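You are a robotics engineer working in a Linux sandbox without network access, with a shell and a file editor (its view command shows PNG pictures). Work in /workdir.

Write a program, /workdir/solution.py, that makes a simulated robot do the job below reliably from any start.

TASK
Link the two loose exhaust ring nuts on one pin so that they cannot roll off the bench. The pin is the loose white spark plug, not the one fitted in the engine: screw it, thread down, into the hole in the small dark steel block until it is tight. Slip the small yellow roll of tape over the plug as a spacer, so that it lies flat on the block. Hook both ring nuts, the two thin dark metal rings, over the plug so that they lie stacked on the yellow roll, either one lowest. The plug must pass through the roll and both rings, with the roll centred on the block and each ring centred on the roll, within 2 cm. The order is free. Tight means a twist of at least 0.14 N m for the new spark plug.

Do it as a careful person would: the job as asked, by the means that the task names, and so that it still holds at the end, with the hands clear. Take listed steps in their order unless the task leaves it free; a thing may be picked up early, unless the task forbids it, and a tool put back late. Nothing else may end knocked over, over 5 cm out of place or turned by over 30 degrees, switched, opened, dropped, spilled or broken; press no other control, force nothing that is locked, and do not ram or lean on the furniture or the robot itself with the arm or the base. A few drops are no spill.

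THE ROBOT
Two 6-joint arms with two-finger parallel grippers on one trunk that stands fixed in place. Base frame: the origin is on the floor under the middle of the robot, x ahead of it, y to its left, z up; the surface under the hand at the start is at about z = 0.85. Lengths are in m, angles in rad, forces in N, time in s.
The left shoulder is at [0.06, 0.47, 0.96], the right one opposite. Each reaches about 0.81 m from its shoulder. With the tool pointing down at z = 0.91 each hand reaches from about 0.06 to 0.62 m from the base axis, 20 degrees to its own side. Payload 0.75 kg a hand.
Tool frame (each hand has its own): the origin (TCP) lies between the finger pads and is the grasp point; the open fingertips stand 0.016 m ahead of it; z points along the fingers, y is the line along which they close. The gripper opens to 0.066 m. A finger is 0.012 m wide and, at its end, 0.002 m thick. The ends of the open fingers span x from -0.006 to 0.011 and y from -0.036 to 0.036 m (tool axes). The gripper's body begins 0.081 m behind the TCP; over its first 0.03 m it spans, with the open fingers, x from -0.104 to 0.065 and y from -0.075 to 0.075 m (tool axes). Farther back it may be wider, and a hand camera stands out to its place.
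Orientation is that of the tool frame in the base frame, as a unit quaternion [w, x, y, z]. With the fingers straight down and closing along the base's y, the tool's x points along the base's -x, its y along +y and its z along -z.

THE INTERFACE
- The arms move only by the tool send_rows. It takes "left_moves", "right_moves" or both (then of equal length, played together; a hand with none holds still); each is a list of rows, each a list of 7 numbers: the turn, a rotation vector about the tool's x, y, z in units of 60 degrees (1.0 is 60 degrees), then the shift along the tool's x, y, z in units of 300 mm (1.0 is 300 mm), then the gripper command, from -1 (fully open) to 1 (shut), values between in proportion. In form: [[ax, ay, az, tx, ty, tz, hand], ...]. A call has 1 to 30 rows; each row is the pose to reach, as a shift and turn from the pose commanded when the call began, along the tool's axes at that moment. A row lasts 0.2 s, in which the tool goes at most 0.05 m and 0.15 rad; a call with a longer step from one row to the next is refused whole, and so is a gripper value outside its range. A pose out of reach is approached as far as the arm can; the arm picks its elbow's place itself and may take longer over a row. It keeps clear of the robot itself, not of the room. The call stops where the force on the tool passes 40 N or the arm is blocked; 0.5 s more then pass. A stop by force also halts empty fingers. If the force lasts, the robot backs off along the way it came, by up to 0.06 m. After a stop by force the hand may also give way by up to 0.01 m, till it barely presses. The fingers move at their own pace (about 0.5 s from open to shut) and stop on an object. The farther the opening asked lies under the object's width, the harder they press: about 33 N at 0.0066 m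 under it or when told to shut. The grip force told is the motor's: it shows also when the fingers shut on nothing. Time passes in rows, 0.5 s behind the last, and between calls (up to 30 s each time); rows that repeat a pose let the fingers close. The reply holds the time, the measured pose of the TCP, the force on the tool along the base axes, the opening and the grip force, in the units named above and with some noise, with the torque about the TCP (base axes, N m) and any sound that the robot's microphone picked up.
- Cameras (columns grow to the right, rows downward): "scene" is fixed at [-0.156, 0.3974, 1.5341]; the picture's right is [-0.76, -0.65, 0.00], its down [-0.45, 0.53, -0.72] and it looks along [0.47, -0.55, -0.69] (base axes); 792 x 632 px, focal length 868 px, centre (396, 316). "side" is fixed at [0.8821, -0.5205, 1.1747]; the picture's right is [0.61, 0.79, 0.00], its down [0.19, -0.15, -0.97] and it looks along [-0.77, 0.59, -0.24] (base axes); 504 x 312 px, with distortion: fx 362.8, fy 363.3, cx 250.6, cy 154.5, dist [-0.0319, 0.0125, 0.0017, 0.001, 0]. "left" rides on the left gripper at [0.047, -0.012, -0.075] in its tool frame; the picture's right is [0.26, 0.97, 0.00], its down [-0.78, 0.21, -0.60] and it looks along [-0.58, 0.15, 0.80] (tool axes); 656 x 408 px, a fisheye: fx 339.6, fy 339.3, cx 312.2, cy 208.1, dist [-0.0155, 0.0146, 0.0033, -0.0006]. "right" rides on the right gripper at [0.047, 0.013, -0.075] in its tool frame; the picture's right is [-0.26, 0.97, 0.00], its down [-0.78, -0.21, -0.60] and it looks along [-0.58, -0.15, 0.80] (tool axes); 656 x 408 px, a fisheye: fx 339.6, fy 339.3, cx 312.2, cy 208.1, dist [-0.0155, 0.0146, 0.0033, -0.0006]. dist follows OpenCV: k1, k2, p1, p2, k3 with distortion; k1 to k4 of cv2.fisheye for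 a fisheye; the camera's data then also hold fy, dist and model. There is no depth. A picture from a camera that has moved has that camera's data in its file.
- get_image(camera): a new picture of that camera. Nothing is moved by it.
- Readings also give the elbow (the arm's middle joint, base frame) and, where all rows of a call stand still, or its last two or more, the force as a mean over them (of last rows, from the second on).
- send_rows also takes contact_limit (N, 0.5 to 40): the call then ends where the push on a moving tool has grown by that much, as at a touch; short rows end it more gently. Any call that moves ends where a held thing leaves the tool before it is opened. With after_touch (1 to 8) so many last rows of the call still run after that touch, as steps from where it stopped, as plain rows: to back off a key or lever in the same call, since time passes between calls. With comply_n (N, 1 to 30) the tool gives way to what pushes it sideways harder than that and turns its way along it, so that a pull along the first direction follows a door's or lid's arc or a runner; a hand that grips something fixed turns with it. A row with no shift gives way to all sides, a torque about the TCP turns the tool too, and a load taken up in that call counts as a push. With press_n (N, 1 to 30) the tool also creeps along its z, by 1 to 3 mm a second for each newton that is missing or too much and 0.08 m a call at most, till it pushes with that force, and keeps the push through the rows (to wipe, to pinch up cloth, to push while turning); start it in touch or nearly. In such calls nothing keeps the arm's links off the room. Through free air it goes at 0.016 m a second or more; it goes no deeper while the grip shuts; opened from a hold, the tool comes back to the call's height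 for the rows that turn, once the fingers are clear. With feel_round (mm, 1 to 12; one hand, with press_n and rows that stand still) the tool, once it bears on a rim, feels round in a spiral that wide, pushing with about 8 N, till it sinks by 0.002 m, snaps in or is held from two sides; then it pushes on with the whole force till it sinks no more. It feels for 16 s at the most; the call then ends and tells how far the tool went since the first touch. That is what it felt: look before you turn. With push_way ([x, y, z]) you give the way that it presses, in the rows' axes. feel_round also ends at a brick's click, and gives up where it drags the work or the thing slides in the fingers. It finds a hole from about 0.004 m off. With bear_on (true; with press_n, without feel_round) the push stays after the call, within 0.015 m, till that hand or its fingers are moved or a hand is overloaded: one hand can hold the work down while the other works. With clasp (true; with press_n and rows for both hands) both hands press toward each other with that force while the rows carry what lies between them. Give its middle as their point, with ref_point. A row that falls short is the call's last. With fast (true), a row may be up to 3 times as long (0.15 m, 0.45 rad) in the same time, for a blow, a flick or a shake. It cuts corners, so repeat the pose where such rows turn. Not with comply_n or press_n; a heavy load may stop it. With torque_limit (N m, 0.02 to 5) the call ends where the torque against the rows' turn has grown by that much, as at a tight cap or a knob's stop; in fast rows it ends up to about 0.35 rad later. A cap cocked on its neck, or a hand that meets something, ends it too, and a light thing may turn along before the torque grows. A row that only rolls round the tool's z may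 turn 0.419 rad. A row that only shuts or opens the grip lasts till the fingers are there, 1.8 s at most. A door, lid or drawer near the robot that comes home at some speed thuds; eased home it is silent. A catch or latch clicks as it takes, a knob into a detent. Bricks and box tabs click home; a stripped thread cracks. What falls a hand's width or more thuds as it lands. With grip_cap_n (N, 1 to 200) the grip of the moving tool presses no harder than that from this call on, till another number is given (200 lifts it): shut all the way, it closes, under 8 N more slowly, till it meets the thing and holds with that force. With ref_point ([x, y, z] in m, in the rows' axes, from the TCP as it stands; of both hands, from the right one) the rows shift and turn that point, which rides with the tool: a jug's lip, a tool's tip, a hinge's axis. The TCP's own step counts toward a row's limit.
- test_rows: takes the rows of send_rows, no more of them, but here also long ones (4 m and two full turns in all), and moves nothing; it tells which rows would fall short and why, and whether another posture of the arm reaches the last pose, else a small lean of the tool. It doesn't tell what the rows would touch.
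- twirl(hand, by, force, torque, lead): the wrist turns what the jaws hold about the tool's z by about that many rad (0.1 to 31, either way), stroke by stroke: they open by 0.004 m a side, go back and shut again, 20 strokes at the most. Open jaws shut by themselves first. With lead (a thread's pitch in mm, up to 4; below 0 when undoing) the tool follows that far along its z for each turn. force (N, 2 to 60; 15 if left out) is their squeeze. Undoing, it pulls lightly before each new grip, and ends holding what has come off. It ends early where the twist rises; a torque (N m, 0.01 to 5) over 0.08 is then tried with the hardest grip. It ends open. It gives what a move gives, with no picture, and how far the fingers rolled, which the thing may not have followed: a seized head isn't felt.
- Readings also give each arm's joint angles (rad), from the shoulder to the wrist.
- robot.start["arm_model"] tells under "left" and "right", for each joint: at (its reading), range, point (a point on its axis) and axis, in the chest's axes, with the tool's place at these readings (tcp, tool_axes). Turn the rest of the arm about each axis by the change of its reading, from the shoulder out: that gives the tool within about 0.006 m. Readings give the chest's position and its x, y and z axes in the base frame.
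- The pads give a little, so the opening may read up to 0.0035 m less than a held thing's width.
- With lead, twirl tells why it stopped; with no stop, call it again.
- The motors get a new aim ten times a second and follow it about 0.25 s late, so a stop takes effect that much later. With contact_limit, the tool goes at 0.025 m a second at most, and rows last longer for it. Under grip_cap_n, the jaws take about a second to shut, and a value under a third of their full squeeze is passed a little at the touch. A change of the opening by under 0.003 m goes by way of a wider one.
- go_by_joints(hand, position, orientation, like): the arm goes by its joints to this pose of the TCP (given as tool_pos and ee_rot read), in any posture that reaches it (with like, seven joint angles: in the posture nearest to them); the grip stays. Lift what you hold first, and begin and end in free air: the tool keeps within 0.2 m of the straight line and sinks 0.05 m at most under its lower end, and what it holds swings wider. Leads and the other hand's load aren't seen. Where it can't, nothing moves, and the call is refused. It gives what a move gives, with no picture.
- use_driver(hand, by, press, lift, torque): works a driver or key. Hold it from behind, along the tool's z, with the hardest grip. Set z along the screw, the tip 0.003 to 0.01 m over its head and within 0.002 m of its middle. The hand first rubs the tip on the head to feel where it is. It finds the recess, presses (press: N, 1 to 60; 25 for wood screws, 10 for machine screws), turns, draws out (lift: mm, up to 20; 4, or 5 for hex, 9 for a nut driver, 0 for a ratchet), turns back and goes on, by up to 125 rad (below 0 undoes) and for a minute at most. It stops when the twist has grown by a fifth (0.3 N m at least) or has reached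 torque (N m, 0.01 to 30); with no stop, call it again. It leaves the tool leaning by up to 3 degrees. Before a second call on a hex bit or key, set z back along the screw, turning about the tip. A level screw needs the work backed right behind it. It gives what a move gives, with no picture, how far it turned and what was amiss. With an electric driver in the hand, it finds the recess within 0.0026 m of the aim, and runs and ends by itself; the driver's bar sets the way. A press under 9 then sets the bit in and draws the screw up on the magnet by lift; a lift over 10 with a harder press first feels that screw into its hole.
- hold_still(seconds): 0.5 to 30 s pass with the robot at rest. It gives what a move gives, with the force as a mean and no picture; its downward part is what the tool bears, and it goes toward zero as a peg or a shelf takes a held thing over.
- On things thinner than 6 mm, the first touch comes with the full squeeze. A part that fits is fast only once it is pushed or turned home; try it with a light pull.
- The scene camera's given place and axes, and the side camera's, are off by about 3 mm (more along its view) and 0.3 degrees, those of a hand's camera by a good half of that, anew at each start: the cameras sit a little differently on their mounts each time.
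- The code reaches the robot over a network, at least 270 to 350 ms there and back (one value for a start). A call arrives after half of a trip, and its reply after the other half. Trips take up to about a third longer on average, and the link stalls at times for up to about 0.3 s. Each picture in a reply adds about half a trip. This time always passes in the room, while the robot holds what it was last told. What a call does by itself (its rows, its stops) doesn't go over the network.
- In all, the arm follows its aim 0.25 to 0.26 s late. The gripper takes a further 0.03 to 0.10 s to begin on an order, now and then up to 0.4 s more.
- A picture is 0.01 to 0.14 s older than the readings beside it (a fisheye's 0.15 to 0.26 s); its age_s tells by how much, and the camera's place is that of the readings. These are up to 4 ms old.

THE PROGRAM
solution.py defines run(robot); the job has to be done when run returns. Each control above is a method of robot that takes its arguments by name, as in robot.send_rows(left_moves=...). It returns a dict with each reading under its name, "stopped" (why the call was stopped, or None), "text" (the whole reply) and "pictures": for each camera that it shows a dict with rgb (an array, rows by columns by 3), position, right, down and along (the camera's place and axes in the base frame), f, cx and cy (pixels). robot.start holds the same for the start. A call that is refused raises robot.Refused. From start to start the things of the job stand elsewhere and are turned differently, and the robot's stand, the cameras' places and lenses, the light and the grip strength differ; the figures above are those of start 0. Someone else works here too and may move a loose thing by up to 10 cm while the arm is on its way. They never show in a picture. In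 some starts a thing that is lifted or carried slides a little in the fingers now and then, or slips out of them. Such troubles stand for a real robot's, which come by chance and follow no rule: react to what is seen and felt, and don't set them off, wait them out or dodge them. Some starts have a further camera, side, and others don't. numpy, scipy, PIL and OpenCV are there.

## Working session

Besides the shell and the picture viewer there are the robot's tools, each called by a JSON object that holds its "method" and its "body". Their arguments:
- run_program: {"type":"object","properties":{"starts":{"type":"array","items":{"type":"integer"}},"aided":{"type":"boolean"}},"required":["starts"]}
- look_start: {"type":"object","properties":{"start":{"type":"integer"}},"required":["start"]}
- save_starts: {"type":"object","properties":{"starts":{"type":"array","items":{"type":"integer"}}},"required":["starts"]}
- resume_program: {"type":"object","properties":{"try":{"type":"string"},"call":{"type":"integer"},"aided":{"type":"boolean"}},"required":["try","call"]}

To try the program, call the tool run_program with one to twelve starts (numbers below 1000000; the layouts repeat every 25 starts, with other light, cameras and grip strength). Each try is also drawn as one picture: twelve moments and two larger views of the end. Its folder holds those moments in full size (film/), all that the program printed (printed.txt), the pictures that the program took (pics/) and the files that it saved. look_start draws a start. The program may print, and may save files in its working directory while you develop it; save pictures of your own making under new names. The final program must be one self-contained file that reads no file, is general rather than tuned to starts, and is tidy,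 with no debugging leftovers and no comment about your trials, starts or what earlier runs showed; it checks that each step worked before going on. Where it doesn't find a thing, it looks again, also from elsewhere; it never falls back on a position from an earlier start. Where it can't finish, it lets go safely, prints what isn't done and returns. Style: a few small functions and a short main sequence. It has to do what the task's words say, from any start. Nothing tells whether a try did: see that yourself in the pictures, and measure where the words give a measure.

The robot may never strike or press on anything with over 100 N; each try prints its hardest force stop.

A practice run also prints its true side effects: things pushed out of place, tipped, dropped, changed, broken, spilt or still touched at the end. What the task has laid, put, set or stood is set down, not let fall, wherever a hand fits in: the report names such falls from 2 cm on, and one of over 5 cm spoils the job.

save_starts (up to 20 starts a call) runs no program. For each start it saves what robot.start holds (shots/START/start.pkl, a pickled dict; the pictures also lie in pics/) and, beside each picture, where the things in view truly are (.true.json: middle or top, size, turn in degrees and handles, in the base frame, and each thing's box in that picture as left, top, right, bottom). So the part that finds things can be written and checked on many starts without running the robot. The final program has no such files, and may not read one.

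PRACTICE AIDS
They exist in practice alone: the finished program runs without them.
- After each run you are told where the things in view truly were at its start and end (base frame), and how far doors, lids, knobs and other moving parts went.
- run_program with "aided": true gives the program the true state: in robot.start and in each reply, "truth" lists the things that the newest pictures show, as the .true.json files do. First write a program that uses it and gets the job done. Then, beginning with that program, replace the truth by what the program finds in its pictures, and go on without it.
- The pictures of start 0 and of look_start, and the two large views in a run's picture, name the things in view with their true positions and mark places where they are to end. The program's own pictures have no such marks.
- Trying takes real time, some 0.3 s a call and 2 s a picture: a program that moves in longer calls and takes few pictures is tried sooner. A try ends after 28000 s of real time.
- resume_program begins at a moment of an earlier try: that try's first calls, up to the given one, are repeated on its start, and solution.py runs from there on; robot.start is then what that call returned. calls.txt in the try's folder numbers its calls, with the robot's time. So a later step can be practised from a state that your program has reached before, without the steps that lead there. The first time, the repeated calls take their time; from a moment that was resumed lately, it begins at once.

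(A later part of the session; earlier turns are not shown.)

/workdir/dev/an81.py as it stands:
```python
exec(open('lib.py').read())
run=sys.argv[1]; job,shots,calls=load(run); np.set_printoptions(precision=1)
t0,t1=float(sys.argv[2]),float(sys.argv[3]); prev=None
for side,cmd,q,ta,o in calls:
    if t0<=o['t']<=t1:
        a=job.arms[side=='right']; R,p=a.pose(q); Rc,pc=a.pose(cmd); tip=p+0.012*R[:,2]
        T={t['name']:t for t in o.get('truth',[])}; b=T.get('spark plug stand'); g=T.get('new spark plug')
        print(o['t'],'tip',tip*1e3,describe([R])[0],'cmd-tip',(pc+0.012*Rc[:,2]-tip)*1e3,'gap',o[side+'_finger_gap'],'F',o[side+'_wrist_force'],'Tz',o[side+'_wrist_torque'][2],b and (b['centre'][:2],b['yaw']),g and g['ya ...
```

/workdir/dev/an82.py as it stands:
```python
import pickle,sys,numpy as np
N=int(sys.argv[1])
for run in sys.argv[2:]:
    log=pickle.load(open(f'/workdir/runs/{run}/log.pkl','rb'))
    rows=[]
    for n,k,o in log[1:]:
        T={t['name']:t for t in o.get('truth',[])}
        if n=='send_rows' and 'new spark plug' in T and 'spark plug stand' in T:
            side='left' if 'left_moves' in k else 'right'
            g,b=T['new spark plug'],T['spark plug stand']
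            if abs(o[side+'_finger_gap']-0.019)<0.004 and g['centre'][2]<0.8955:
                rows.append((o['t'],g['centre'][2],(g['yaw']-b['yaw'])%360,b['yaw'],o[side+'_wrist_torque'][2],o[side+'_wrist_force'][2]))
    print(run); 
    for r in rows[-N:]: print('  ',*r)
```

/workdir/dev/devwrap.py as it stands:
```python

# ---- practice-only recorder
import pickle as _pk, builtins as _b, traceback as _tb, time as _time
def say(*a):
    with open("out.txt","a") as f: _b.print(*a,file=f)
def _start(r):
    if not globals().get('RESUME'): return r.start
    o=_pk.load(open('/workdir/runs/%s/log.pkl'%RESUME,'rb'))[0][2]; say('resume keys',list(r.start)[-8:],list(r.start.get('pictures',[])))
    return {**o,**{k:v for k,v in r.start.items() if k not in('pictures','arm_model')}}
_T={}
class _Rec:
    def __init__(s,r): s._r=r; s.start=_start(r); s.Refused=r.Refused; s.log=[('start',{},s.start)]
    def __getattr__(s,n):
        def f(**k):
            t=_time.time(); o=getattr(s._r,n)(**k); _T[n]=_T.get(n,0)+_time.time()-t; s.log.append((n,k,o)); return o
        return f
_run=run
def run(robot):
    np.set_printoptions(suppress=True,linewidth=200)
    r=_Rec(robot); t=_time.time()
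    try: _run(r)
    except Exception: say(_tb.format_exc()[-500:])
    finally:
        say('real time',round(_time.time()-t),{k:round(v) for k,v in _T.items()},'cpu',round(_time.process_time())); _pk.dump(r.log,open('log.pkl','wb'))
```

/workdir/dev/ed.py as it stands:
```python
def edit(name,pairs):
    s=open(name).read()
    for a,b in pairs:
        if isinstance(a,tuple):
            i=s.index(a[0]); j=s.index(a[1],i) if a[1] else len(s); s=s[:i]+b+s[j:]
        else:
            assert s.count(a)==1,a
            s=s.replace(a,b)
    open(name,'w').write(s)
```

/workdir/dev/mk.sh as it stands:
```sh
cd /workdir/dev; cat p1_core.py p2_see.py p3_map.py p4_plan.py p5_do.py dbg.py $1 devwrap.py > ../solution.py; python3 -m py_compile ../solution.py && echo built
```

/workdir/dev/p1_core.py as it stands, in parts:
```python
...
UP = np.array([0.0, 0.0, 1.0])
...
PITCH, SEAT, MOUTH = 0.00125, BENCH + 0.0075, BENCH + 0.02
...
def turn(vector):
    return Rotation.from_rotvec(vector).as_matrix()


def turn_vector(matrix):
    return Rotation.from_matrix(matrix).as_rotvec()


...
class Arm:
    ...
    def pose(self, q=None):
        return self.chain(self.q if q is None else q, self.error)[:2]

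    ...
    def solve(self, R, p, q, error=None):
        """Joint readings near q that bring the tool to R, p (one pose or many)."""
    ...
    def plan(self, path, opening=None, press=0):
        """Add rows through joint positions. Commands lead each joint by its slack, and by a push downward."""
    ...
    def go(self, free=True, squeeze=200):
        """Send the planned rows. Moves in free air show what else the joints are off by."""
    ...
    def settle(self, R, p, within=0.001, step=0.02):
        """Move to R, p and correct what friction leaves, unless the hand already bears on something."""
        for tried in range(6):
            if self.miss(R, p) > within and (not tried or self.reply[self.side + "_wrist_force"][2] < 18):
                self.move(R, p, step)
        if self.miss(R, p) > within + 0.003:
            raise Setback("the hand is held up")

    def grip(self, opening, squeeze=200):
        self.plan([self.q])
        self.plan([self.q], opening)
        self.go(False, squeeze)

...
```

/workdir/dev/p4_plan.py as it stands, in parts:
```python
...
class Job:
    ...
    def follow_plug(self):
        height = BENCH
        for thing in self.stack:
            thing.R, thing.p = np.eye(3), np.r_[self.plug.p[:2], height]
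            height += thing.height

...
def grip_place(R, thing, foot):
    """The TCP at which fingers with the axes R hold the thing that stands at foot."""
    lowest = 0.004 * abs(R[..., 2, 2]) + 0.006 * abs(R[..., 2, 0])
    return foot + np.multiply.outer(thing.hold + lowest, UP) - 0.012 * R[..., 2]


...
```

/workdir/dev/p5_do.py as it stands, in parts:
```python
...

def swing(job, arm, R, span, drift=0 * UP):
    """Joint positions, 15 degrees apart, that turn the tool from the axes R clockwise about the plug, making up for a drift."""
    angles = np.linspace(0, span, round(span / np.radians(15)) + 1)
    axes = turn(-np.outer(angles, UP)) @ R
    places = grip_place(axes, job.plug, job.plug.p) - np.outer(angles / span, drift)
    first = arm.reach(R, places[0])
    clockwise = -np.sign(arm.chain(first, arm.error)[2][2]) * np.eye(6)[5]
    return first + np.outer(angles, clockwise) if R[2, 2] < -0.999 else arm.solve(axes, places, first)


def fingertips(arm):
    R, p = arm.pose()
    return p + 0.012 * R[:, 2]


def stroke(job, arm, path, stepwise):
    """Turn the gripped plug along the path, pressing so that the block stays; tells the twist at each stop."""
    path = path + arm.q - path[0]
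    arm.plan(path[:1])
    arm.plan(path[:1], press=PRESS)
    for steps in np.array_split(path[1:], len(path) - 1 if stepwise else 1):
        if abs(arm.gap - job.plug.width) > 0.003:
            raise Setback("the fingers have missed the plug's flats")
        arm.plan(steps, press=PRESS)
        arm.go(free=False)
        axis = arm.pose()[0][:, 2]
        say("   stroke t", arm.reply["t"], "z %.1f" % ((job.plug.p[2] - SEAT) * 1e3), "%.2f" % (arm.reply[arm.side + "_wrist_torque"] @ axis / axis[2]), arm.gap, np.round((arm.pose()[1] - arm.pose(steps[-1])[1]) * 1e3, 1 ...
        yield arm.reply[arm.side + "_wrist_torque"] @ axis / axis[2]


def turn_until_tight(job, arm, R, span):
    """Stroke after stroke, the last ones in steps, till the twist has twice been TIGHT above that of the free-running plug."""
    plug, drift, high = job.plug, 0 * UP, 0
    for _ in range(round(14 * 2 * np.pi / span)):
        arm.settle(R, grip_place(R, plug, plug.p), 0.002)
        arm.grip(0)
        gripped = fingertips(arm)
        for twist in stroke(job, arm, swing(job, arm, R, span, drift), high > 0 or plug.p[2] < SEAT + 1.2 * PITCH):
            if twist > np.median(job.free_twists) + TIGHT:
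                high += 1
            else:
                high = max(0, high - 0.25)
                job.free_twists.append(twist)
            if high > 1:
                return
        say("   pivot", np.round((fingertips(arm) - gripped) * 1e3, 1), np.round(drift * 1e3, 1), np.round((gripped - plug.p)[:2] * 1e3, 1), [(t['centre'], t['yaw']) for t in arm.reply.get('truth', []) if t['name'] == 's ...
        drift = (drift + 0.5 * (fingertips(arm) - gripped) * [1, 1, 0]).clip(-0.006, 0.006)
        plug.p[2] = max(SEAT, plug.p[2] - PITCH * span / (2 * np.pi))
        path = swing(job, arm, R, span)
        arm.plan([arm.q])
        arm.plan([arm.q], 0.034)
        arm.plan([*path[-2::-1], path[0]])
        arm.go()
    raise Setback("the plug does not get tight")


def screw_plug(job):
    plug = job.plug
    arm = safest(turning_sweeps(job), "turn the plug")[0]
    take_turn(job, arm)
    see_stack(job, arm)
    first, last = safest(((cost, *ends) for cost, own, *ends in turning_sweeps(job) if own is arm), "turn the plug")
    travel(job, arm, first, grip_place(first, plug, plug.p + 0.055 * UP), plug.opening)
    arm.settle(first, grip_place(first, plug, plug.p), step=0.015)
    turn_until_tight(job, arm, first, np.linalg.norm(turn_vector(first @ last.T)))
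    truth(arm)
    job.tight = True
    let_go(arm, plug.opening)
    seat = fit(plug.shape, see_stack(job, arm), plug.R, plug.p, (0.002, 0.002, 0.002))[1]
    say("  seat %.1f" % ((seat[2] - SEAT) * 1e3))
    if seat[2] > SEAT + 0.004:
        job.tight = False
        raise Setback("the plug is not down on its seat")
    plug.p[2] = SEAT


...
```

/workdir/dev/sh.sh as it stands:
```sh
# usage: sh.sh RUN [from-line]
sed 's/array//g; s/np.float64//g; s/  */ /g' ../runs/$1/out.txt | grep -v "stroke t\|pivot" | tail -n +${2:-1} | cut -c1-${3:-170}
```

```bash
cd /workdir/dev; f(){ sed 's/array//g; s/np.float64//g; s/  */ /g' ../runs/024_start$1/out.txt; }; echo 66; f 66 | grep "pivot\|SETBACK\|choice turn" | awk 'NR<14 || NR%5==0 || /SETBACK|choice/' | cut -c1-110; echo 71;  f 71 | grep "pivot\|SETBACK\|choice turn" | awk 'NR<14 || NR%5==0 || /SETBACK|choice/' | cut -c1-110
```

```text
66
 choice turn the plug cost 6.2 ['right', (121, 30), (61, 30)]
 choice turn the plug cost 5.7 [(111, 20), (51, 20)]
 pivot [-0.9 -2.1 -0.2] [0. 0. 0.] [0. 0.4] [([0.421, -0.028, 0.861], -129.0)]
 pivot [ 1. -2. -0.5] [-0.4 -1.1 0. ] [-1.5 0.2] [([0.42, -0.03, 0.861], -130.0)]
 pivot [ 2.1 -1.3 -0.4] [ 0. -2. 0.] [-0.1 0.3] [([0.422, -0.029, 0.861], -131.0)]
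 pivot [ 3.5 -1.9 -0.3] [ 1.1 -2.7 0. ] [-2. 0.3] [([0.421, -0.031, 0.861], -132.0)]
 pivot [ 2.2 -2.4 -0.3] [ 2.8 -3.6 0. ] [-0.4 -0.6] [([0.421, -0.032, 0.861], -134.0)]
 pivot [ 1.8 -2.4 -0.4] [ 3.9 -4.8 0. ] [ 0.1 -0.2] [([0.421, -0.032, 0.861], -136.0)]
 pivot [ 2.3 -2.5 -0.4] [ 4.8 -6. 0. ] [-0.8 -0.3] [([0.42, -0.033, 0.861], -138.0)]
 pivot [ 2.9 -2.3 0. ] [ 6. -6. 0.] [-1. 0.7] [([0.42, -0.033, 0.861], -139.0)]
 pivot [ 1.7 -3.9 -0.6] [ 6. -6. 0.] [-1.3 1.3] [([0.418, -0.034, 0.861], -144.0)]
 pivot [ 2.3 -1.8 -0.2] [ 6. -6. 0.] [-0.2 -0.6] [([0.421, -0.032, 0.861], -145.0)]
 pivot [ 2.3 -2.9 -0.3] [ 6. -6. 0.] [-0.6 0.1] [([0.42, -0.034, 0.861], -148.0)]
 pivot [ 3. -4.4 -0.3] [ 6. -6. 0.] [-0.1 0.5] [([0.42, -0.036, 0.861], -154.0)]
 pivot [ 2. -3.8 -0.2] [ 6. -6. 0.] [-0.9 0.2] [([0.417, -0.037, 0.861], -170.0)]
 pivot [ 3. -4.7 -0.3] [ 6. -6. 0.] [ 0.3 -0.2] [([0.418, -0.039, 0.861], 170.0)]
SETBACK the fingers have missed the plug's flats
 choice turn the plug cost 5.1 ['right', (58, 10), (-2, 10)]
 choice turn the plug cost 5.4 [(58, 20), (-2, 20)]
 pivot [ 1.6 -2.5 -0.7] [ 1.3 -4. 0. ] [0.7 0.4] [([0.432, -0.053, 0.861], 153.0)]
 pivot [ 1. -0.2 -0.2] [ 2.9 -5.7 0. ] [ 1.8 -0. ] [([0.435, -0.051, 0.861], 151.0)]
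 pivot [ 0.3 -0.4 -0.5] [ 2.9 -6. 0. ] [-0. -0.6] [([0.433, -0.051, 0.861], 152.0)]
 pivot [-0.2 -0.2 -0.4] [ 3.1 -5.6 0. ] [-0.8 -0.6] [([0.432, -0.051, 0.861], 152.0)]
 pivot [ 0.6 0.8 -0.4] [ 3.7 -6. 0. ] [-0.8 -1.5] [([0.432, -0.051, 0.861], 152.0)]
 pivot [-0.5 -1.4 -0.1] [ 3.9 -6. 0. ] [-0.8 -1. ] [([0.431, -0.053, 0.861], 149.0)]
 pivot [-1.3 -1.5 -0.6] [ 5.2 -6. 0. ] [-1.1 1.2] [([0.428, -0.051, 0.861], 140.0)]
71
SETBACK the block is not where it was
 choice turn the plug cost 4.7 ['left', (-11, 20), (-71, 20)]
 choice turn the plug cost 4.7 [(-11, 20), (-71, 20)]
 pivot [-2.3 0.6 -0.6] [0. 0. 0.] [-0.3 -0.5] [([0.421, 0.026, 0.861], -110.0)]
 pivot [-2.5 -1.1 -0.3] [-1.2 0.3 0. ] [-0.1 -0.2] [([0.421, 0.027, 0.861], -111.0)]
 pivot [-3.5 -1.7 -0.7] [-2.4 -0.2 0. ] [-0. -0.1] [([0.419, 0.028, 0.861], -112.0)]
 pivot [-3.8 -3.2 -0.3] [-4.2 -1.1 0. ] [0.3 1.4] [([0.419, 0.029, 0.861], -113.0)]
 pivot [-4.9 -3.5 -0.7] [-6. -2.7 0. ] [0.6 0.9] [([0.418, 0.029, 0.861], -114.0)]
 pivot [-4.4 -2.1 -0.5] [-6. -4.4 0. ] [-0.1 0.7] [([0.417, 0.031, 0.861], -117.0)]
 pivot [-5.8 -1.8 -0.4] [-6. -5.5 0. ] [1.4 1.2] [([0.417, 0.033, 0.861], -118.0)]
 pivot [-8.4 -2.6 -0.7] [-6. -6. 0.] [2.2 1.7] [([0.415, 0.035, 0.861], -120.0)]
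 pivot [-8.7 -3. -0.5] [-6. -6. 0.] [1. 1.5] [([0.413, 0.036, 0.861], -125.0)]
SETBACK the fingers have missed the plug's flats
 choice turn the plug cost 3.0 ['left', (8, 0), (-112, 0)]
 choice turn the plug cost 3.2 [(8, 0), (-112, 0)]
 pivot [-2.3 -2.4 -0.4] [-6. -4.5 0. ] [-0.8 0.1] [([0.404, 0.029, 0.861], -130.0)]
 pivot [-5.3 -4.1 -0.8] [-6. -6. 0.] [ 0.5 -0.3] [([0.403, 0.029, 0.861], -131.0)]
 pivot [-6.1 -4.4 -0.6] [-6. -6. 0.] [0.4 0.3] [([0.402, 0.03, 0.861], -131.0)]
 pivot [-6.1 -4.6 -0.7] [-6. -6. 0.] [ 0.4 -0.4] [([0.402, 0.029, 0.861], -132.0)]
 pivot [-3.4 -3.2 -0.5] [-6. -6. 0.] [-1.5 -0.9] [([0.402, 0.028, 0.861], -132.0)]
```

```bash
cd /workdir/dev; python3 an81.py 024_start66 75 125 | sed 's/  */ /g' | cut -c1-170; echo; python3 an81.py 024_start71 $(grep -m1 "stroke t" ../runs/024_start71/out.txt | awk '{print $3+25, $3+55}') | sed 's/  */ /g' | cut -c1-170
```

```text
75.2 tip [424.1 -26.6 896.9] (110, 20) cmd-tip [ 0.1 -0.8 -3. ] gap 0.0346 F [-17.9, -15.2, -3.0] Tz -0.18 ([0.42, -0.03], -130.0) -176.0
76.7 tip [423.3 -26.3 898.6] (111, 20) cmd-tip [ 0.5 -0.6 4.9] gap 0.0189 F [10.2, 9.0, 3.1] Tz 0.15 ([0.422, -0.029], -130.0) 172.0
79.5 tip [425.3 -27.6 898.2] (50, 20) cmd-tip [-7.2 -1.8 -6.5] gap 0.0189 F [15.2, 13.0, 8.4] Tz 0.03 ([0.422, -0.029], -131.0) 111.0
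82.8 tip [421.7 -25.7 896.8] (111, 20) cmd-tip [ 1.8 -1.7 -2.6] gap 0.0338 F [-17.5, -15.7, -2.7] Tz -0.16 ([0.422, -0.029], -131.0) 111.0
84.6 tip [421.4 -26.2 898.5] (111, 20) cmd-tip [ 1.6 -0.7 5.1] gap 0.0189 F [-11.1, -12.0, -0.5] Tz -0.13 ([0.421, -0.03], -131.0) 111.0
87.5 tip [424.9 -28.1 898.2] (50, 19) cmd-tip [-7.9 -1.4 -6.3] gap 0.0189 F [15.2, 14.4, 7.9] Tz 0.04 ([0.421, -0.031], -132.0) 50.0
90.8 tip [423.8 -26.8 897. ] (110, 20) cmd-tip [ 1.3 -1.5 -2.7] gap 0.0338 F [-18.5, -15.1, -3.5] Tz -0.16 ([0.42, -0.031], -132.0) 50.0
92.5 tip [423. -27.1 899.5] (111, 20) cmd-tip [ 1.6 -0.6 4.4] gap 0.0189 F [-8.7, -7.0, 0.2] Tz -0.06 ([0.423, -0.03], -133.0) 50.0
95.4 tip [425.2 -29.5 899.2] (50, 20) cmd-tip [-8.8 0.1 -6.5] gap 0.0189 F [17.1, 14.2, 9.2] Tz 0.06 ([0.421, -0.032], -134.0) -10.0
98.8 tip [424.2 -26.9 896.4] (111, 20) cmd-tip [ 0.5 -1.1 -2.3] gap 0.0338 F [-17.2, -15.4, -2.6] Tz -0.19 ([0.421, -0.032], -134.0) -11.0
100.3 tip [423.5 -26.8 896.5] (111, 20) cmd-tip [ 0.7 -0.7 7.1] gap 0.0189 F [16.6, 14.1, 4.9] Tz 0.18 ([0.423, -0.031], -134.0) -10.0
103.2 tip [425.3 -29.2 896. ] (50, 19) cmd-tip [-10.7 1.5 -5.8] gap 0.0189 F [17.8, 12.4, 8.8] Tz 0.05 ([0.421, -0.032], -136.0) -71.0
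106.5 tip [423.4 -27.2 897.1] (111, 20) cmd-tip [ 0.4 -0.5 -2.9] gap 0.0338 F [-17.7, -15.7, -1.9] Tz -0.15 ([0.421, -0.032], -136.0) -71.0
108.0 tip [422.6 -26.8 897.3] (111, 20) cmd-tip [ 0.8 -0.3 6.4] gap 0.0189 F [-2.6, -1.9, 0.1] Tz -0.05 ([0.423, -0.031], -136.0) -70.0
110.9 tip [424.9 -29.3 896.9] (51, 20) cmd-tip [-12.4 3.2 -6.3] gap 0.0189 F [18.1, 12.2, 9.2] Tz 0.07 ([0.42, -0.033], -138.0) -130.0
114.2 tip [422.3 -26.3 896.7] (111, 20) cmd-tip [ 1.5 -0.7 -3.2] gap 0.034 F [-18.1, -16.3, -2.2] Tz -0.15 ([0.42, -0.033], -138.0) -130.0
115.6 tip [422.4 -25.8 897.3] (111, 20) cmd-tip [ 0.9 -0.7 5.7] gap 0.0189 F [17.2, 16.5, 5.3] Tz 0.19 ([0.423, -0.031], -138.0) -130.0
118.5 tip [425.3 -28.1 897.3] (51, 20) cmd-tip [-13.1 3.1 -6.7] gap 0.0189 F [16.5, 9.6, 8.6] Tz 0.04 ([0.42, -0.033], -139.0) 170.0
121.9 tip [423.3 -25.8 895.2] (111, 20) cmd-tip [ 1.6 -1.5 -2.2] gap 0.0338 F [-16.6, -15.5, -2.1] Tz -0.2 ([0.42, -0.033], -139.0) 170.0
123.3 tip [422. -25.2 895.6] (111, 20) cmd-tip [ 2.4 -1.5 6.9] gap 0.0189 F [13.8, 13.7, 2.3] Tz 0.17 ([0.423, -0.031], -139.0) 170.0

266.4 tip [427.3 23. 896.6] (-11, 20) cmd-tip [ 0.1 -0.9 -2.6] gap 0.0343 F [-11.2, 16.9, -1.8] Tz -0.12 ([0.419, 0.029], -113.0) 28.0
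267.8 tip [427.8 23.5 896.9] (-11, 20) cmd-tip [ 0.2 -1. 6.9] gap 0.0215 F [-3.6, 4.3, 0.1] Tz -0.07 ([0.419, 0.027], -113.0) 27.0
270.8 tip [422.9 20.1 896.2] (-72, 19) cmd-tip [ 7.9 12.4 -25.3] gap 0.0215 F [-16.7, 9.8, 13.0] Tz 0.09 ([0.418, 0.029], -114.0) -33.0
274.3 tip [426.6 22.4 896.9] (-11, 20) cmd-tip [ 0.7 -0.6 -2.8] gap 0.0343 F [-10.5, 15.6, -0.6] Tz -0.07 ([0.418, 0.029], -114.0) -33.0
275.7 tip [427.1 23.4 896.6] (-10, 20) cmd-tip [ 0.8 -1.2 7.3] gap 0.0215 F [5.0, -5.3, 1.0] Tz 0.14 ([0.418, 0.027], -114.0) -34.0
278.9 tip [422.7 21.2 896.1] (-71, 19) cmd-tip [ 7.9 12.7 -25.4] gap 0.0215 F [-18.7, 10.6, 13.7] Tz 0.11 ([0.417, 0.031], -117.0) -94.0
282.3 tip [427.6 22.9 896.4] (-11, 20) cmd-tip [ 0.2 -0.9 -2.6] gap 0.0343 F [-11.2, 17.1, -2.4] Tz -0.1 ([0.417, 0.031], -117.0) -94.0
283.7 tip [428.5 23.8 897.5] (-10, 20) cmd-tip [-0.2 -1.4 6. ] gap 0.0215 F [-0.9, 1.8, 0.2] Tz -0.03 ([0.417, 0.028], -117.0) -95.0
286.8 tip [422.7 22. 897.1] (-71, 20) cmd-tip [ 9. 13.5 -25.3] gap 0.0215 F [-17.5, 9.8, 12.4] Tz 0.13 ([0.417, 0.033], -118.0) -155.0
290.0 tip [428.8 23. 896.1] (-11, 20) cmd-tip [-1.4 -1.3 -2.3] gap 0.0343 F [-10.1, 19.0, -2.3] Tz -0.13 ([0.417, 0.033], -118.0) -155.0
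291.4 tip [429.4 24.3 896.2] (-10, 20) cmd-tip [-1.5 -2.1 7.3] gap 0.0211 F [6.1, -6.2, 1.2] Tz 0.07 ([0.416, 0.028], -119.0) -156.0
```

```bash
cd /workdir/dev; cat > x.py <<'EOF'
def pivot(before, after):
    start, end = (p[:2] + 0.012 * R[:2, 2] for R, p in (before, after))
    spin = turn(turn_vector(after[0] @ before[0].T) * UP)[:2, :2]
    return np.linalg.solve(np.eye(2) - spin, end - spin @ start)
def blockpos(arm):
    t=[t for t in arm.reply.get('truth', []) if t['name'] == 'spark plug stand']
    return np.r_[np.array(t[0]['centre'][:2])*1e3,t[0]['yaw']] if t else np.zeros(3)
def turn_until_tight(job, arm, R, span):
    global PRESS
    plug=job.plug
    for mode in ('plain','dry','anchor','dry+anchor','press22','slow'):
        PRESS=22 if mode=='press22' else 15
        home=plug.p.copy(); ahead=None; b0=blockpos(arm)
        if 'dry' in mode:
            arm.settle(R, grip_place(R, plug, plug.p), 0.002)
            path=swing(job,arm,R,span); back=arm.bias.copy()
            for k in range(2):
                arm.plan(path[1:]); arm.go(); ahead=arm.bias.copy()
                say('  dry miss',np.round((arm.pose()[1]-arm.pose(path[-1])[1])*1e3,1),'bias back',np.round(back*1e3,1),'ahead',np.round(ahead*1e3,1),'way',arm.way)
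                arm.plan([*path[-2::-1], path[0]]); arm.go(); back=arm.bias.copy()
        for n in range(8):
            arm.settle(R, grip_place(R, plug, plug.p), 0.002)
            arm.grip(0); gripped=arm.pose(); b1=blockpos(arm); back=arm.bias.copy()
            if ahead is not None: arm.bias=ahead.copy()
            path=swing(job, arm, R, span, 2*(plug.p-home)*[1,1,0]*('anchor' in mode))
            if mode=='slow': path=np.vstack([np.linspace(a,b,6)[:-1] for a,b in zip(path,path[1:])]+[path[-1:]])
            list(stroke(job, arm, path, False))
            arm.bias=back
            d=pivot(gripped, arm.pose()) - plug.p[:2]
            say('   pivot',mode,np.round(d*1e3,1),'in stroke',blockpos(arm)-b1,'total',blockpos(arm)-b0,arm.gap,arm.reply[arm.side+'_wrist_force'])
            plug.p[:2]+=0.5*d
            plug.p[2] = max(SEAT, plug.p[2] - PITCH * span / (2 * np.pi))
            path = swing(job, arm, R, span)
            arm.plan([arm.q]); arm.plan([arm.q], 0.034); arm.plan([*path[-2::-1], path[0]]); arm.go()
    raise SystemError('end of test')
EOF
sh mk.sh x.py
```

```text
built
```

{"method": "run_program", "body": {"starts": [66], "aided": true}}

```text
start 66: the program ran to its end; ended at 478 s after 194 calls; force stops 0; side effects: none; picture: runs/025_start66/film.png
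truly, at the start (base frame, m): spark plug stand middle [0.421, -0.026, 0.861], turned -129.0 degrees; insulating tape middle [0.426, -0.214, 0.86], turned -66.0 degrees; exhaust ring nut middle [0.289, 0.05, 0.854], turned 11.0 degrees; exhaust ring nut middle [0.295, 0.127, 0.855], turned -99.0 degrees; new spark plug middle [0.34, -0.15, 0.887], turned -90.0 degrees; air box cover middle [0.397, 0.288, 1.079], turned -91.0 degrees; black air filter middle [0.396, 0.287, 1.068], turned -91.0 degrees; oil filler cap middle [0.456, 0.228, 1.029], turned -90.0 degrees; drive sprocket middle [0.339, 0.257, 0.929], turned to 0.0 degrees (shut 0.0, open 360.0); yellow-edged page middle [0.407, 0.189, 0.85], its own corners [[0.29, 0.341, 0.85], [0.274, 0.051, 0.85], [0.523, 0.037, 0.85], [0.54, 0.327, 0.85]], 100% lying open; gear lever middle [0.316, 0.275, 0.865], turned to -0.0 degrees (shut 0.0, open 24.0); sale page middle [0.424, -0.265, 0.85], its own corners [[0.276, -0.118, 0.85], [0.272, -0.407, 0.854], [0.571, -0.413, 0.85], [0.576, -0.123, 0.85]], 100% lying open; moped engine middle [0.425, 0.32, 0.953], turned -90.0 degrees; flywheel middle [0.341, 0.369, 0.924], turned to 0.4 degrees (shut 0.0, open 360.0); advert page middle [0.387, 0.29, 0.85], its own corners [[0.246, 0.408, 0.85], [0.239, 0.183, 0.853], [0.528, 0.173, 0.85], [0.536, 0.397, 0.85]], 100% lying open; black saddle middle [0.61, 0.055, 0.986], turned -91.0 degrees
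truly, at the end (base frame, m): spark plug stand middle [0.404, -0.069, 0.861], turned -154.0 degrees; insulating tape middle [0.426, -0.214, 0.86], turned -66.0 degrees; exhaust ring nut middle [0.289, 0.05, 0.854], turned 11.0 degrees; exhaust ring nut middle [0.295, 0.127, 0.855], turned -99.0 degrees; new spark plug middle [0.404, -0.069, 0.897], turned -69.0 degrees; sale page middle [0.424, -0.265, 0.85], its own corners [[0.276, -0.118, 0.85], [0.272, -0.407, 0.854], [0.571, -0.413, 0.85], [0.576, -0.123, 0.85]], 100% lying open; taped carton middle [0.589, 0.086, 0.881], turned -91.0 degrees; yellow-edged page middle [0.407, 0.189, 0.85], its own corners [[0.29, 0.341, 0.85], [0.274, 0.051, 0.85], [0.523, 0.037, 0.85], [0.54, 0.327, 0.85]], 100% lying open; air box cover middle [0.397, 0.288, 1.079], turned -91.0 degrees; black air filter middle [0.396, 0.287, 1.068], turned -91.0 degrees; black saddle middle [0.61, 0.055, 0.986], turned -91.0 degrees; yellow latch middle [0.665, -0.154, 0.93], turned to -0.0 degrees (shut 0.0, open 80.0); left red clip middle [0.671, -0.199, 0.954], turned to -0.0 degrees (shut 0.0, open 80.0); flywheel middle [0.341, 0.369, 0.924], turned to 0.4 degrees (shut 0.0, open 360.0); drive sprocket middle [0.339, 0.257, 0.929], turned to 0.0 degrees (shut 0.0, open 360.0); right red clip middle [0.671, -0.249, 0.954], turned to -0.0 degrees (shut 0.0, open 80.0)
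truly, parts that move: drive sprocket turns from 0 (shut) to 360 (open) degrees: 0 at the start, 0 to 0 on the way, 0 at the end; gear lever turns from 0 (shut) to 24 (open) degrees: -0 at the start, -0 to -0 on the way, -0 at the end; flywheel turns from 0 (shut) to 360 (open) degrees: 0.4 at the start, 0.4 to 0.4 on the way, 0.4 at the end; yellow latch turns from 0 (shut) to 80 (open) degrees: -0 at the start, -0 to -0 on the way, -0 at the end; left red clip turns from 0 (shut) to 80 (open) degrees: -0 at the start, -0 to -0 on the way, -0 at the end; right red clip turns from 0 (shut) to 80 (open) degrees: -0 at the start, -0 to -0 on the way, -0 at the end
```

```bash
cd /workdir/dev; sed 's/array//g; s/np.float64//g; s/  */ /g' ../runs/025_start66/out.txt | grep "pivot\|dry\|choice turn" | sed 's/in stroke/s/; s/total/T/; s/ pivot//' | awk '/dry miss|choice/ || NR%2==0' | cut -c1-150
```

```text
 choice turn the plug cost 6.1 ['right', (111, 20), (51, 20)]
 choice turn the plug cost 5.4 [(111, 20), (51, 20)]
 plain [-0.4 -2.1] s [-1. -1. -1.] T [-1. -2. 0.] 0.0189 [11.9, 12.9, 5.6]
 plain [-0.6 -2.5] s [-1. -1. -1.] T [-2. -5. -2.] 0.0189 [15.9, 16.9, 8.7]
 plain [-2.9 -1.7] s [-2. -3. -1.] T [-4. -8. -3.] 0.0189 [15.6, 14.8, 8.2]
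 plain [-1.7 -2.6] s [-2. -2. -1.] T [ -5. -11. -6.] 0.0189 [15.7, 13.5, 8.5]
 dry miss [-0.6 0.3 0.2] bias back [ 0.1 22.2 -5.7 -1.7 7.4 1. ] ahead [-1.4 19.4 1.3 -0.7 -3. -0.4] way [ 1. -1. 1. -1. -1. 1.]
 dry miss [-0.9 -0.1 0.8] bias back [ 1.2 17. 3.1 -5.2 -3.1 -1.5] ahead [-0.1 22.2 -3.9 -4.3 2.1 3.1] way [ 1. -1. 1. -1. -1. 1.]
 dry [-1.5 -4.6] s [-1. -1. -1.] T [-1. -3. -3.] 0.0189 [14.7, 15.1, 9.5]
 dry [-0. -2.6] s [ 0. 0. -1.] T [-1. -4. -5.] 0.0189 [15.5, 15.5, 8.6]
 dry [-1.7 -2. ] s [ 0. -1. -1.] T [-2. -6. -6.] 0.0189 [13.4, 15.3, 9.0]
 dry [ 0.4 -1.1] s [0. 0. 0.] T [-2. -6. -6.] 0.0189 [12.2, 13.7, 9.0]
 anchor [-2.1 -1.9] s [ 0. -1. 0.] T [-1. -3. -1.] 0.0189 [13.3, 15.8, 6.9]
 anchor [ 0.6 -0.4] s [0. 0. 0.] T [ 0. -2. -1.] 0.0189 [9.2, 7.4, 10.6]
 anchor [-0.2 -0.4] s [0. 0. 0.] T [ 0. -2. -1.] 0.0189 [12.0, 10.1, 7.5]
 anchor [-0.1 -0.7] s [0. 0. 0.] T [-1. -3. -1.] 0.0189 [8.6, 6.1, 10.1]
 dry miss [-0. -0.9 -0.9] bias back [-2.7 21.1 0.7 0.6 1.9 -2.5] ahead [ 0.2 20.2 -0.3 -6. 0.2 3.1] way [ 1. -1. 1. -1. -1. 1.]
 dry miss [-0.2 -1.4 0.6] bias back [-2.7 14.8 9.2 -0.9 -5.1 -5.4] ahead [ 0. 19.9 2.3 -5.5 -2.8 7.2] way [ 1. -1. 1. -1. -1. 1.]
 dry+anchor [0. 0.] s [0. 0. 0.] T [ 1. 0. -1.] 0.0189 [13.6, 14.1, 8.3]
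 dry+anchor [-1.8 -1.3] s [ 0. -1. 0.] T [-1. -2. -1.] 0.0189 [13.2, 15.2, 7.4]
 dry+anchor [ 0.3 -0.4] s [0. 0. 0.] T [ 0. -1. -1.] 0.0189 [8.2, 8.1, 9.9]
 dry+anchor [ 0. -0.2] s [0. 0. 0.] T [ 0. -2. -2.] 0.0189 [6.4, 6.2, 8.4]
 press22 [ 0.1 -1. ] s [0. 0. 0.] T [ 0. -1. 0.] 0.0189 [13.9, 13.9, 12.6]
 press22 [-1.8 -1.6] s [-1. -2. -1.] T [-2. -4. -2.] 0.0189 [12.9, 11.7, 14.0]
 press22 [-0.8 -1.7] s [-1. -1. 0.] T [-3. -6. -3.] 0.0189 [15.6, 16.0, 11.7]
 press22 [-3.4 -2.9] s [-1. -2. -1.] T [ -6. -10. -4.] 0.0189 [15.5, 14.8, 12.3]
 slow [-0.7 -3.2] s [ 0. -1. -1.] T [ 0. -2. -2.] 0.0189 [14.8, 14.4, 7.7]
 slow [-1.1 -1.6] s [-1. -1. 0.] T [-1. -4. -2.] 0.0189 [11.5, 10.4, 6.9]
 slow [-0.7 -2.4] s [-1. -1. 0.] T [-2. -6. -4.] 0.0189 [10.7, 11.0, 8.6]
 slow [-2.9 -2.4] s [-2. -3. -1.] T [ -4. -10. -6.] 0.0189 [15.6, 15.1, 7.7]
```

```bash
cd /workdir/dev; python3 - <<'EOF'
from ed import edit
edit('p5_do.py',[
('''def swing(job, arm, R, span, drift=0 * UP):
    """Joint positions, 15 degrees apart, that turn the tool from the axes R clockwise about the plug, making up for a drift."""''',
'''def swing(job, arm, R, span, pull=0 * UP):
    """Joint positions, 15 degrees apart, that turn the tool from the axes R clockwise about the plug. A leaning tool also pulls."""'''),
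(' - np.outer(angles / span, drift)',' + np.outer(angles / span, pull)'),
(('def fingertips(arm)','def stroke(job'),'''def pivot(before, after):
    """The upright axis about which the fingertips have turned between two poses of the tool."""
    start, end = (p[:2] + 0.012 * R[:2, 2] for R, p in (before, after))
    spin = turn(turn_vector(after[0] @ before[0].T) * UP)[:2, :2]
    return np.linalg.solve(np.eye(2) - spin, end - spin @ start)


'''),
('plug, drift, high = job.plug, 0 * UP, 0','plug, high = job.plug, 0'),
('''        gripped = fingertips(arm)
        for twist in stroke(job, arm, swing(job, arm, R, span, drift), high''','''        gripped, homeward = arm.pose(), 2 * (job.block.p - plug.p).clip(-0.006, 0.006) * [1, 1, 0]
        for twist in stroke(job, arm, swing(job, arm, R, span, homeward), high'''),
(('        say("   pivot", np.round((fingertips','        plug.p[2] = max(SEAT'),'''        say("   pivot", np.round((pivot(gripped, arm.pose()) - plug.p[:2]) * 1e3, 1), np.round(homeward * 1e3, 1), [(t['centre'], t['yaw']) for t in arm.reply.get('truth', []) if t['name'] == 'spark plug stand'])
        plug.p[:2] += 0.5 * (pivot(gripped, arm.pose()) - plug.p[:2])
'''),
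('''    job.tight = True
    let_go''','''    job.tight = True
    job.follow_plug()
    let_go'''),
])
EOF
sh mk.sh; f(){ sed 's/array//g; s/np.float64//g; s/  */ /g' ../runs/024_start$1/out.txt; }; for s in 58 68 72 73 51 71 66; do echo "== $s $(f $s | grep 'choice turn' | tail -1)"; f $s | grep "stroke t" | tail -9 | awk '{printf "%s/%s ", $6, $NF}' | tr -d ']'; echo; python3 an82.py 8 024_start$s | tail -8 | awk '{printf "%s,%s ", $3,$4}'; echo; done
```

```text
built
== 58  choice turn the plug cost 3.1 [(112, 20), (-8, 20)]
-0.08/13.7 -0.12/12.9 -0.02/12.8 0.01/12.8 -0.13/8.4 -0.00/7.8 0.11/8.2 0.14/9.3 0.16/15.6 
42.0,-112.0 42.0,-112.0 29.0,-113.0 15.0,-114.0 3.0,-117.0 354.0,-122.0 352.0,-134.0 352.0,-134.0 
== 68  choice turn the plug cost 3.1 [(115, 20), (-5, 20)]
-0.06/6.4 -0.05/12.0 -0.06/12.9 -0.02/13.3 -0.03/13.4 -0.02/8.3 0.10/8.8 0.14/8.5 0.16/9.6 
340.0,150.0 325.0,150.0 325.0,150.0 311.0,150.0 299.0,148.0 291.0,141.0 289.0,129.0 289.0,129.0 
== 72  choice turn the plug cost 2.7 [(114, 10), (-6, 10)]
-0.03/8.6 -0.03/8.7 0.03/9.3 -0.01/11.7 -0.01/10.5 -0.01/11.7 0.15/12.2 0.20/10.2 0.21/9.8 
40.0,-60.0 25.0,-60.0 10.0,-60.0 356.0,-60.0 356.0,-60.0 344.0,-62.0 339.0,-71.0 338.0,-71.0 
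== 73  choice turn the plug cost 1.5 [(107, 0), (-13, 0)]
0.09/23.4 0.10/20.7 0.11/21.5 0.08/20.2 0.10/22.7 0.07/22.9 0.21/23.6 0.33/21.8 0.45/21.5 
273.0,76.0 258.0,76.0 242.0,76.0 228.0,76.0 214.0,76.0 214.0,76.0 210.0,68.0 210.0,68.0 
== 51  choice turn the plug cost 0.5 [(-1, 0), (-121, 0)]
0.01/18.2 0.02/18.9 0.05/15.1 -0.05/15.3 -0.01/15.0 0.01/13.9 0.06/18.2 0.21/18.3 0.36/15.5 
341.0,19.0 326.0,19.0 311.0,19.0 296.0,19.0 282.0,19.0 283.0,18.0 272.0,16.0 272.0,16.0 
== 71  choice turn the plug cost 3.2 [(8, 0), (-112, 0)]
0.06/21.5 0.11/17.9 0.05/20.5 0.07/11.7 0.04/16.9 0.03/14.4 0.17/11.4 0.31/20.4 0.43/16.4 
81.0,-133.0 67.0,-133.0 52.0,-133.0 36.0,-133.0 22.0,-133.0 9.0,-135.0 3.0,-141.0 3.0,-142.0 
== 66  choice turn the plug cost 5.4 [(58, 20), (-2, 20)]
-0.02/14.7 -0.05/14.1 0.01/7.6 -0.08/13.6 -0.04/13.3 0.13/13.6 0.10/6.1 0.20/13.7 0.23/12.7 
127.0,141.0 112.0,141.0 99.0,140.0 98.0,140.0 87.0,137.0 81.0,129.0 78.0,118.0 78.0,117.0 
```

```bash
cd /workdir/dev; sh sh.sh 024_start68 1 200 | head -75
```

```text
calibrated 0.41705924509683173 cross 51
 search block [(([ 0.3692, -0.0214, 0.85 ]), ([0., 0.]), (0.87))]
 search tape [(([ 0.4729, -0.2606, 0.85 ]), ([0., 0.]), (0.73))]
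 search ring [(([0.2967, 0.1319, 0.85 ]), ([0., 0.]), (0.81))]
 search ring [(([0.2857, 0.0645, 0.85 ]), ([0., 0.]), (0.73))]
 search plug [(([ 0.3377, -0.148 , 0.85 ]), ([0., 0.]), (0.62)), (([ 0.3917, -0.0191, 0.872 ]), ([0., 0.]), (0.19))]
 choice take the plug cost 0.7 ['right', (49, 20), 20]
 confirm plug [-0.4 0.2 0. ] 0.55 far [-0. 0. 0.] 0.55 
 gripped t 123.6 miss [ 0.5 0.8 -0.2] [ 0.3 -0.2 -0. ] gap 0.0213
SETBACK the plug has slipped out of the fingers
SETBACK stopped in row 1 (right hand): the held thing left the tool; the commanded pose is now the measured one
 search block [(([ 0.369 , -0.0212, 0.85 ]), ([0., 0.]), (0.88))]
 search tape [(([ 0.4728, -0.2606, 0.85 ]), ([0., 0.]), (0.73))]
 search ring [(([0.2967, 0.1321, 0.85 ]), ([0., 0.]), (0.83))]
 search ring [(([0.2857, 0.0648, 0.85 ]), ([0., 0.]), (0.76))]
 search plug [(([0.3095, 0.2792, 0.85 ]), ([0., 0.]), (0.4)), (([ 0.3659, -0.0215, 0.872 ]), ([0., 0.]), (0.2))]
 search fallen plug [(([ 0.2857, -0.1356, 0.85 ]), ([-38., 4.]), (0.66)), (([ 0.3705, -0.0572, 0.872 ]), ([-80., 7.]), (0.25)), (([ 0.3838, -0.0407, 0.8563]), ([-50., -12.]), (0.34))]
 choice take the fallen plug cost 6.4 ['right', (-38, 45), (139, -49)]
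 confirm fallen plug [-2.9 2.9 0. ] 0.53 far [ 1. -0. 0.] 0.54 
 gripped t 281.9 miss [-0.3 -0.3 -0.6] [-0.1 0. 0.3] gap 0.0099
 hold [([0.6, 1.2, 0.9]), ([-0., 2., -0.]), (0.4)] [([2.1, 0.8, 0.4]), ([-0., 3., 0.]), (0.42)] 0.0099
 pressed [-2.23 -0.29 -6.25] 0 [1.3, 4.5, 4.9]
 pressed [-2.29 -1.13 -6.9 ] 0 [-2.0, -4.4, 2.0]
 pressed [-1.49 -0.86 -5.82] 0 [2.3, 3.7, 4.7]
 pressed [-0.78 -0.94 -5.68] 0 [1.3, 4.3, 4.6]
 pressed [-2.06 -0.84 -5.9 ] 0 [1.4, 3.2, 5.5]
 pressed [-1.65 -0.65 -6.56] 0 [-1.0, 1.3, 4.5]
 pressed [-0.92 -0.77 -4. ] 0 [1.2, 7.7, 7.4]
 pressed [0.65 0.5 1. ] 0 [-3.1, -2.3, 8.8]
 choice take the plug cost 0.7 ['right', (49, 20), 20]
 confirm plug [0.3 0.2 0. ] 0.54 far [0. 0. 0.] 0.54 
 gripped t 327.0 miss [0.2 0.1 0.6] [ 0. -0. 0.1] gap 0.0192
SETBACK the plug has slipped out of the fingers
 search block [(([ 0.3691, -0.0214, 0.85 ]), ([0., 0.]), (0.88))]
 search tape [(([ 0.4743, -0.262 , 0.85 ]), ([0., 0.]), (0.73))]
 search ring [(([0.2967, 0.132 , 0.85 ]), ([0., 0.]), (0.81))]
 search ring [(([0.2856, 0.0652, 0.85 ]), ([0., 0.]), (0.72))]
 search plug [(([ 0.3198, -0.1657, 0.85 ]), ([0., 0.]), (0.62)), (([ 0.392 , -0.0039, 0.872 ]), ([0., 0.]), (0.19))]
 choice take the plug cost 0.7 ['right', (39, 20), 20]
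 confirm plug [1. 0.2 0. ] 0.50 far [1. 0. 0.] 0.50 
 gripped t 481.7 miss [0.2 0.8 0.7] [ 0.2 -0.1 0.2] gap 0.0213
 choice bring the plug to the block cost 0.3 [(55, 20)]
 hold [([-0.2, -0.3, -0.4]), ([ 1., -0., -0.]), (0.31)] [([ 0.7, -0. , 2.3]), ([ 0., 2., -0.]), (0.34)] 0.0213
 confirm block [-0.6 0.5 0. ] 0.48 far [-81. 84. 0.] 0.45 
 pressed [ 0.47 0.11 -0.31] 0 [4.3, 5.6, 15.8]
 pressed [ 0.41 0.1 -0.23] 0 [3.1, 2.6, 12.3]
 over hole [0.29 0.08 3.06]
 truth [('stand', [0.372, -0.023, 0.861], 169.0, 0), ('plug', [0.371, -0.024, 0.912], 131.0, 1)]
 pressed [-0.13 -0.94 -2.34] 0 [0.7, 2.2, 15.0]
 truth [('stand', [0.372, -0.022, 0.861], 168.0, 0), ('plug', [0.372, -0.022, 0.907], 113.0, 0)]
 choice turn the plug cost 3.1 ['right', (115, 20), (-5, 20)]
 choice look at the block cost 0.7 [(105, 20), (45, 20)]
 confirm plug [0.7 1.3 0. ] 0.63 far [1. 1. 0.] 0.63 
 choice turn the plug cost 3.1 [(115, 20), (-5, 20)]
 travel right bow 1 risk 9.8
 truth [('stand', [0.368, -0.025, 0.861], 129.0, 0), ('plug', [0.368, -0.025, 0.894], 58.0, 0)]
 choice look at the block cost 0.7 [(105, 20), (45, 20)]
 confirm plug [-3.1 -2.6 0. ] 0.67 far [-3. -3. 0.] 0.67 
 seat 0.3
 choice take the tape cost 0.4 ['right', (27, 10), 10]
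 confirm tape [-0.1 0.7 0. ] 0.53 far [-0. 1. 0.] 0.53 
 gripped t 910.5 miss [0.4 0.6 0. ] [-0.4 0. -0. ] gap 0.0597
 choice look at the block cost 0.7 [(96, 20), (36, 20)]
 hold [([-0.3, 0.7, -0.3]), ([ 0., -1., -0.]), (0.51)] [([ 0. , 0.7, -0.7]), ([ 0., -1., -0.]), (0.52)] 0.0597
 hold [([ 0.2, -0.4, -0.3]), ([ 1., 0., -0.]), (0.42)] [([ 0.3, -0.3, -0.5]), ([ 1., 1., -0.]), (0.41)] 0.0597
 confirm plug [-0.2 -0.4 0. ] 0.64 far [-0. -0. 0.] 0.63 
 choice bring the tape to the block cost 0.4 [(16, 10)]
 hold [([ 0.5, 0.4, -0.2]), ([-1., 0., 0.]), (0.47)] [([ 1.1, 0.5, -1. ]), ([-1., 1., 0.]), (0.48)] 0.0597
 truth [('stand', [0.368, -0.025, 0.861], 129.0, 0), ('tape', [0.37, -0.025, 0.946], 5.0, 0), ('plug', [0.368, -0.025, 0.894], 58.0, 0)]
 truth [('stand', [0.368, -0.025, 0.861], 129.0, 0), ('tape', [0.369, -0.025, 0.882], 5.0, 0), ('plug', [0.368, -0.025, 0.894], 58.0, 0)]
 choice look at the block cost 0.7 [(96, 20), (36, 20)]
 confirm plug [0.6 0.7 0. ] 0.61 far [1. 1. 0.] 0.61 
 stacked [ 0.8 -0.4 -0.1] 0.60 next level 0.36
 choice take the ring cost 0.8 ['right', (47, 20), 20]
 confirm ring [-0.8 0.7 0. ] 0.58 far [-1. 1. 0.] 0.58 
```

```bash
cd /workdir/dev; for n in block plug tape ring; do echo "$n:"; grep -h "confirm $n" ../runs/02[1-4]*/out.txt | sed 's/.*\] \([0-9.-]*\) far.*\] \([0-9.-]*\).*/\1/' | sort -n | head -14 | tr '\n' ' '; echo; done; grep -H "confirm block" ../runs/02[1-4]*/out.txt | sed 's/..\/runs\///; s/\/out.txt: *confirm block//; s/  */ /g' ; sh sh.sh 024_start71 1 200 | head -24
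```

```text
block:
0.41 0.48 0.48 0.48 0.57 0.61 0.63 0.65 0.66 0.67 0.68 0.68 0.68 0.68 
plug:
0.06 0.35 0.39 0.39 0.44 0.44 0.44 0.45 0.45 0.45 0.46 0.46 0.48 0.48 
tape:
0.48 0.50 0.51 0.52 0.53 0.53 0.53 0.53 0.54 0.54 0.55 0.56 0.58 0.59 
ring:
0.46 0.50 0.50 0.51 0.51 0.52 0.53 0.56 0.57 0.57 0.57 0.58 0.58 0.58 
021_start51 [-0.3 0.1 0. ] 0.73 far [-0. 0. 0.] 0.73 
021_start55 [-0.3 0.1 0. ] 0.77 far [-0. 0. 0.] 0.77 
021_start69 [ 0.1 -0.8 0. ] 0.68 far [ 0. -1. 0.] 0.68 
021_start69 [-0.2 -1.1 0. ] 0.69 far [-0. -1. 0.] 0.69 
021_start71 [-0.3 0.2 0. ] 0.48 far [ 74. -76. 0.] 0.51 
021_start74 [0.5 0.9 0. ] 0.72 far [1. 1. 0.] 0.72 
021_start74 [0.3 0.8 0. ] 0.72 far [0. 1. 0.] 0.72 
022_start9 [-0.9 -0.2 0. ] 0.63 far [-1. -0. 0.] 0.63 
023_start52 [ 0.2 -0.2 0. ] 0.71 far [ 0. -0. 0.] 0.71 
023_start54 [0.3 0.5 0. ] 0.66 far [0. 0. 0.] 0.66 
023_start58 [0.1 0.1 0. ] 0.57 far [-61. 88. 0.] 0.52 
023_start60 [-0.1 -0. 0. ] 0.71 far [-0. -0. 0.] 0.71 
023_start63 [0.2 0.2 0. ] 0.65 far [0. 0. 0.] 0.65 
023_start65 [-0.2 0.3 0. ] 0.68 far [-0. 0. 0.] 0.68 
023_start66 [-0.3 -0.2 0. ] 0.67 far [-0. -0. 0.] 0.67 
023_start82 [0.3 0.5 0. ] 0.77 far [0. 0. 0.] 0.77 
024_start51 [-0.6 0. 0. ] 0.61 far [-1. 0. 0.] 0.61 
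024_start58 [-0. 0.3 0. ] 0.70 far [-61. 89. 0.] 0.53 
024_start66 [-0.3 -0.2 0. ] 0.68 far [-0. -0. 0.] 0.68 
024_start68 [-0.6 0.5 0. ] 0.48 far [-81. 84. 0.] 0.45 
024_start71 [-0.1 0. 0. ] 0.41 far [-75. -44. 0.] 0.34 
024_start71 [0.9 0.5 0. ] 0.48 far [1. 0. 0.] 0.47 
024_start72 [-0.4 0.4 0. ] 0.68 far [-0. 0. 0.] 0.68 
024_start73 [-0.6 -0.2 0. ] 0.72 far [-1. -0. 0.] 0.72 
 choice take the plug cost 4.4 ['left', (-56, 38), 38]
 travel right bow 1 risk 25.7
 confirm plug [-1.2 1.4 0. ] 0.48 far [-1. 1. 0.] 0.48 
 gripped t 12.7 miss [ 0.4 -0.5 1.4] [-0. -0.1 -0.2] gap 0.0215
 choice bring the plug to the block cost 1.2 [(-51, 38)]
 hold [([ 0.8, -1.2, -0.9]), ([ 1., -0., -1.]), (0.46)] [([-0.9, 0.8, -0.1]), ([ 0., 2., -0.]), (0.46)] 0.0215
 confirm block [-0.1 0. 0. ] 0.41 far [-75. -44. 0.] 0.34 
SETBACK the block is not where it was
 hold [([ 0.2, -0. , -0.3]), ([ 0., 0., -0.]), (0.48)] [([ 0.1, -0. , -0.2]), ([ 0., 0., -0.]), (0.47)] 0.0215
 pressed [ -0.37 1.55 -11.75] 0 [0.8, -2.4, 3.2]
 pressed [-1.06 1.01 -7.85] 0 [15.4, -22.6, -0.7]
 pressed [-0.34 1.2 -4.18] 0 [7.2, -8.5, -3.7]
 pressed [ -1.54 1.66 -11.71] 0 [1.8, -2.4, 4.8]
 pressed [ 0.63 -1.48 -1.46] 0 [14.8, -23.2, -1.9]
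 pressed [ -1.59 2.14 -12.05] 0 [1.7, -2.7, 5.4]
 pressed [-0.41 -0.36 -1.32] 0 [-3.4, 5.1, -6.2]
 pressed [-0.16 -0.12 -4.68] 0 [1.6, -3.8, 7.6]
 pressed [ 0.57 -0.85 0.26] 0 [4.4, -6.4, 10.7]
 pressed [ 1.5 -2.79 5.23] 0 [8.9, -11.9, 14.4]
 travel left bow 4 risk 23.6
 travel left bow 5 risk 21.7
 travel left bow 2 risk 33.4
 travel left bow 4 risk 34.7
 travel right bow 4 risk 36.6
```

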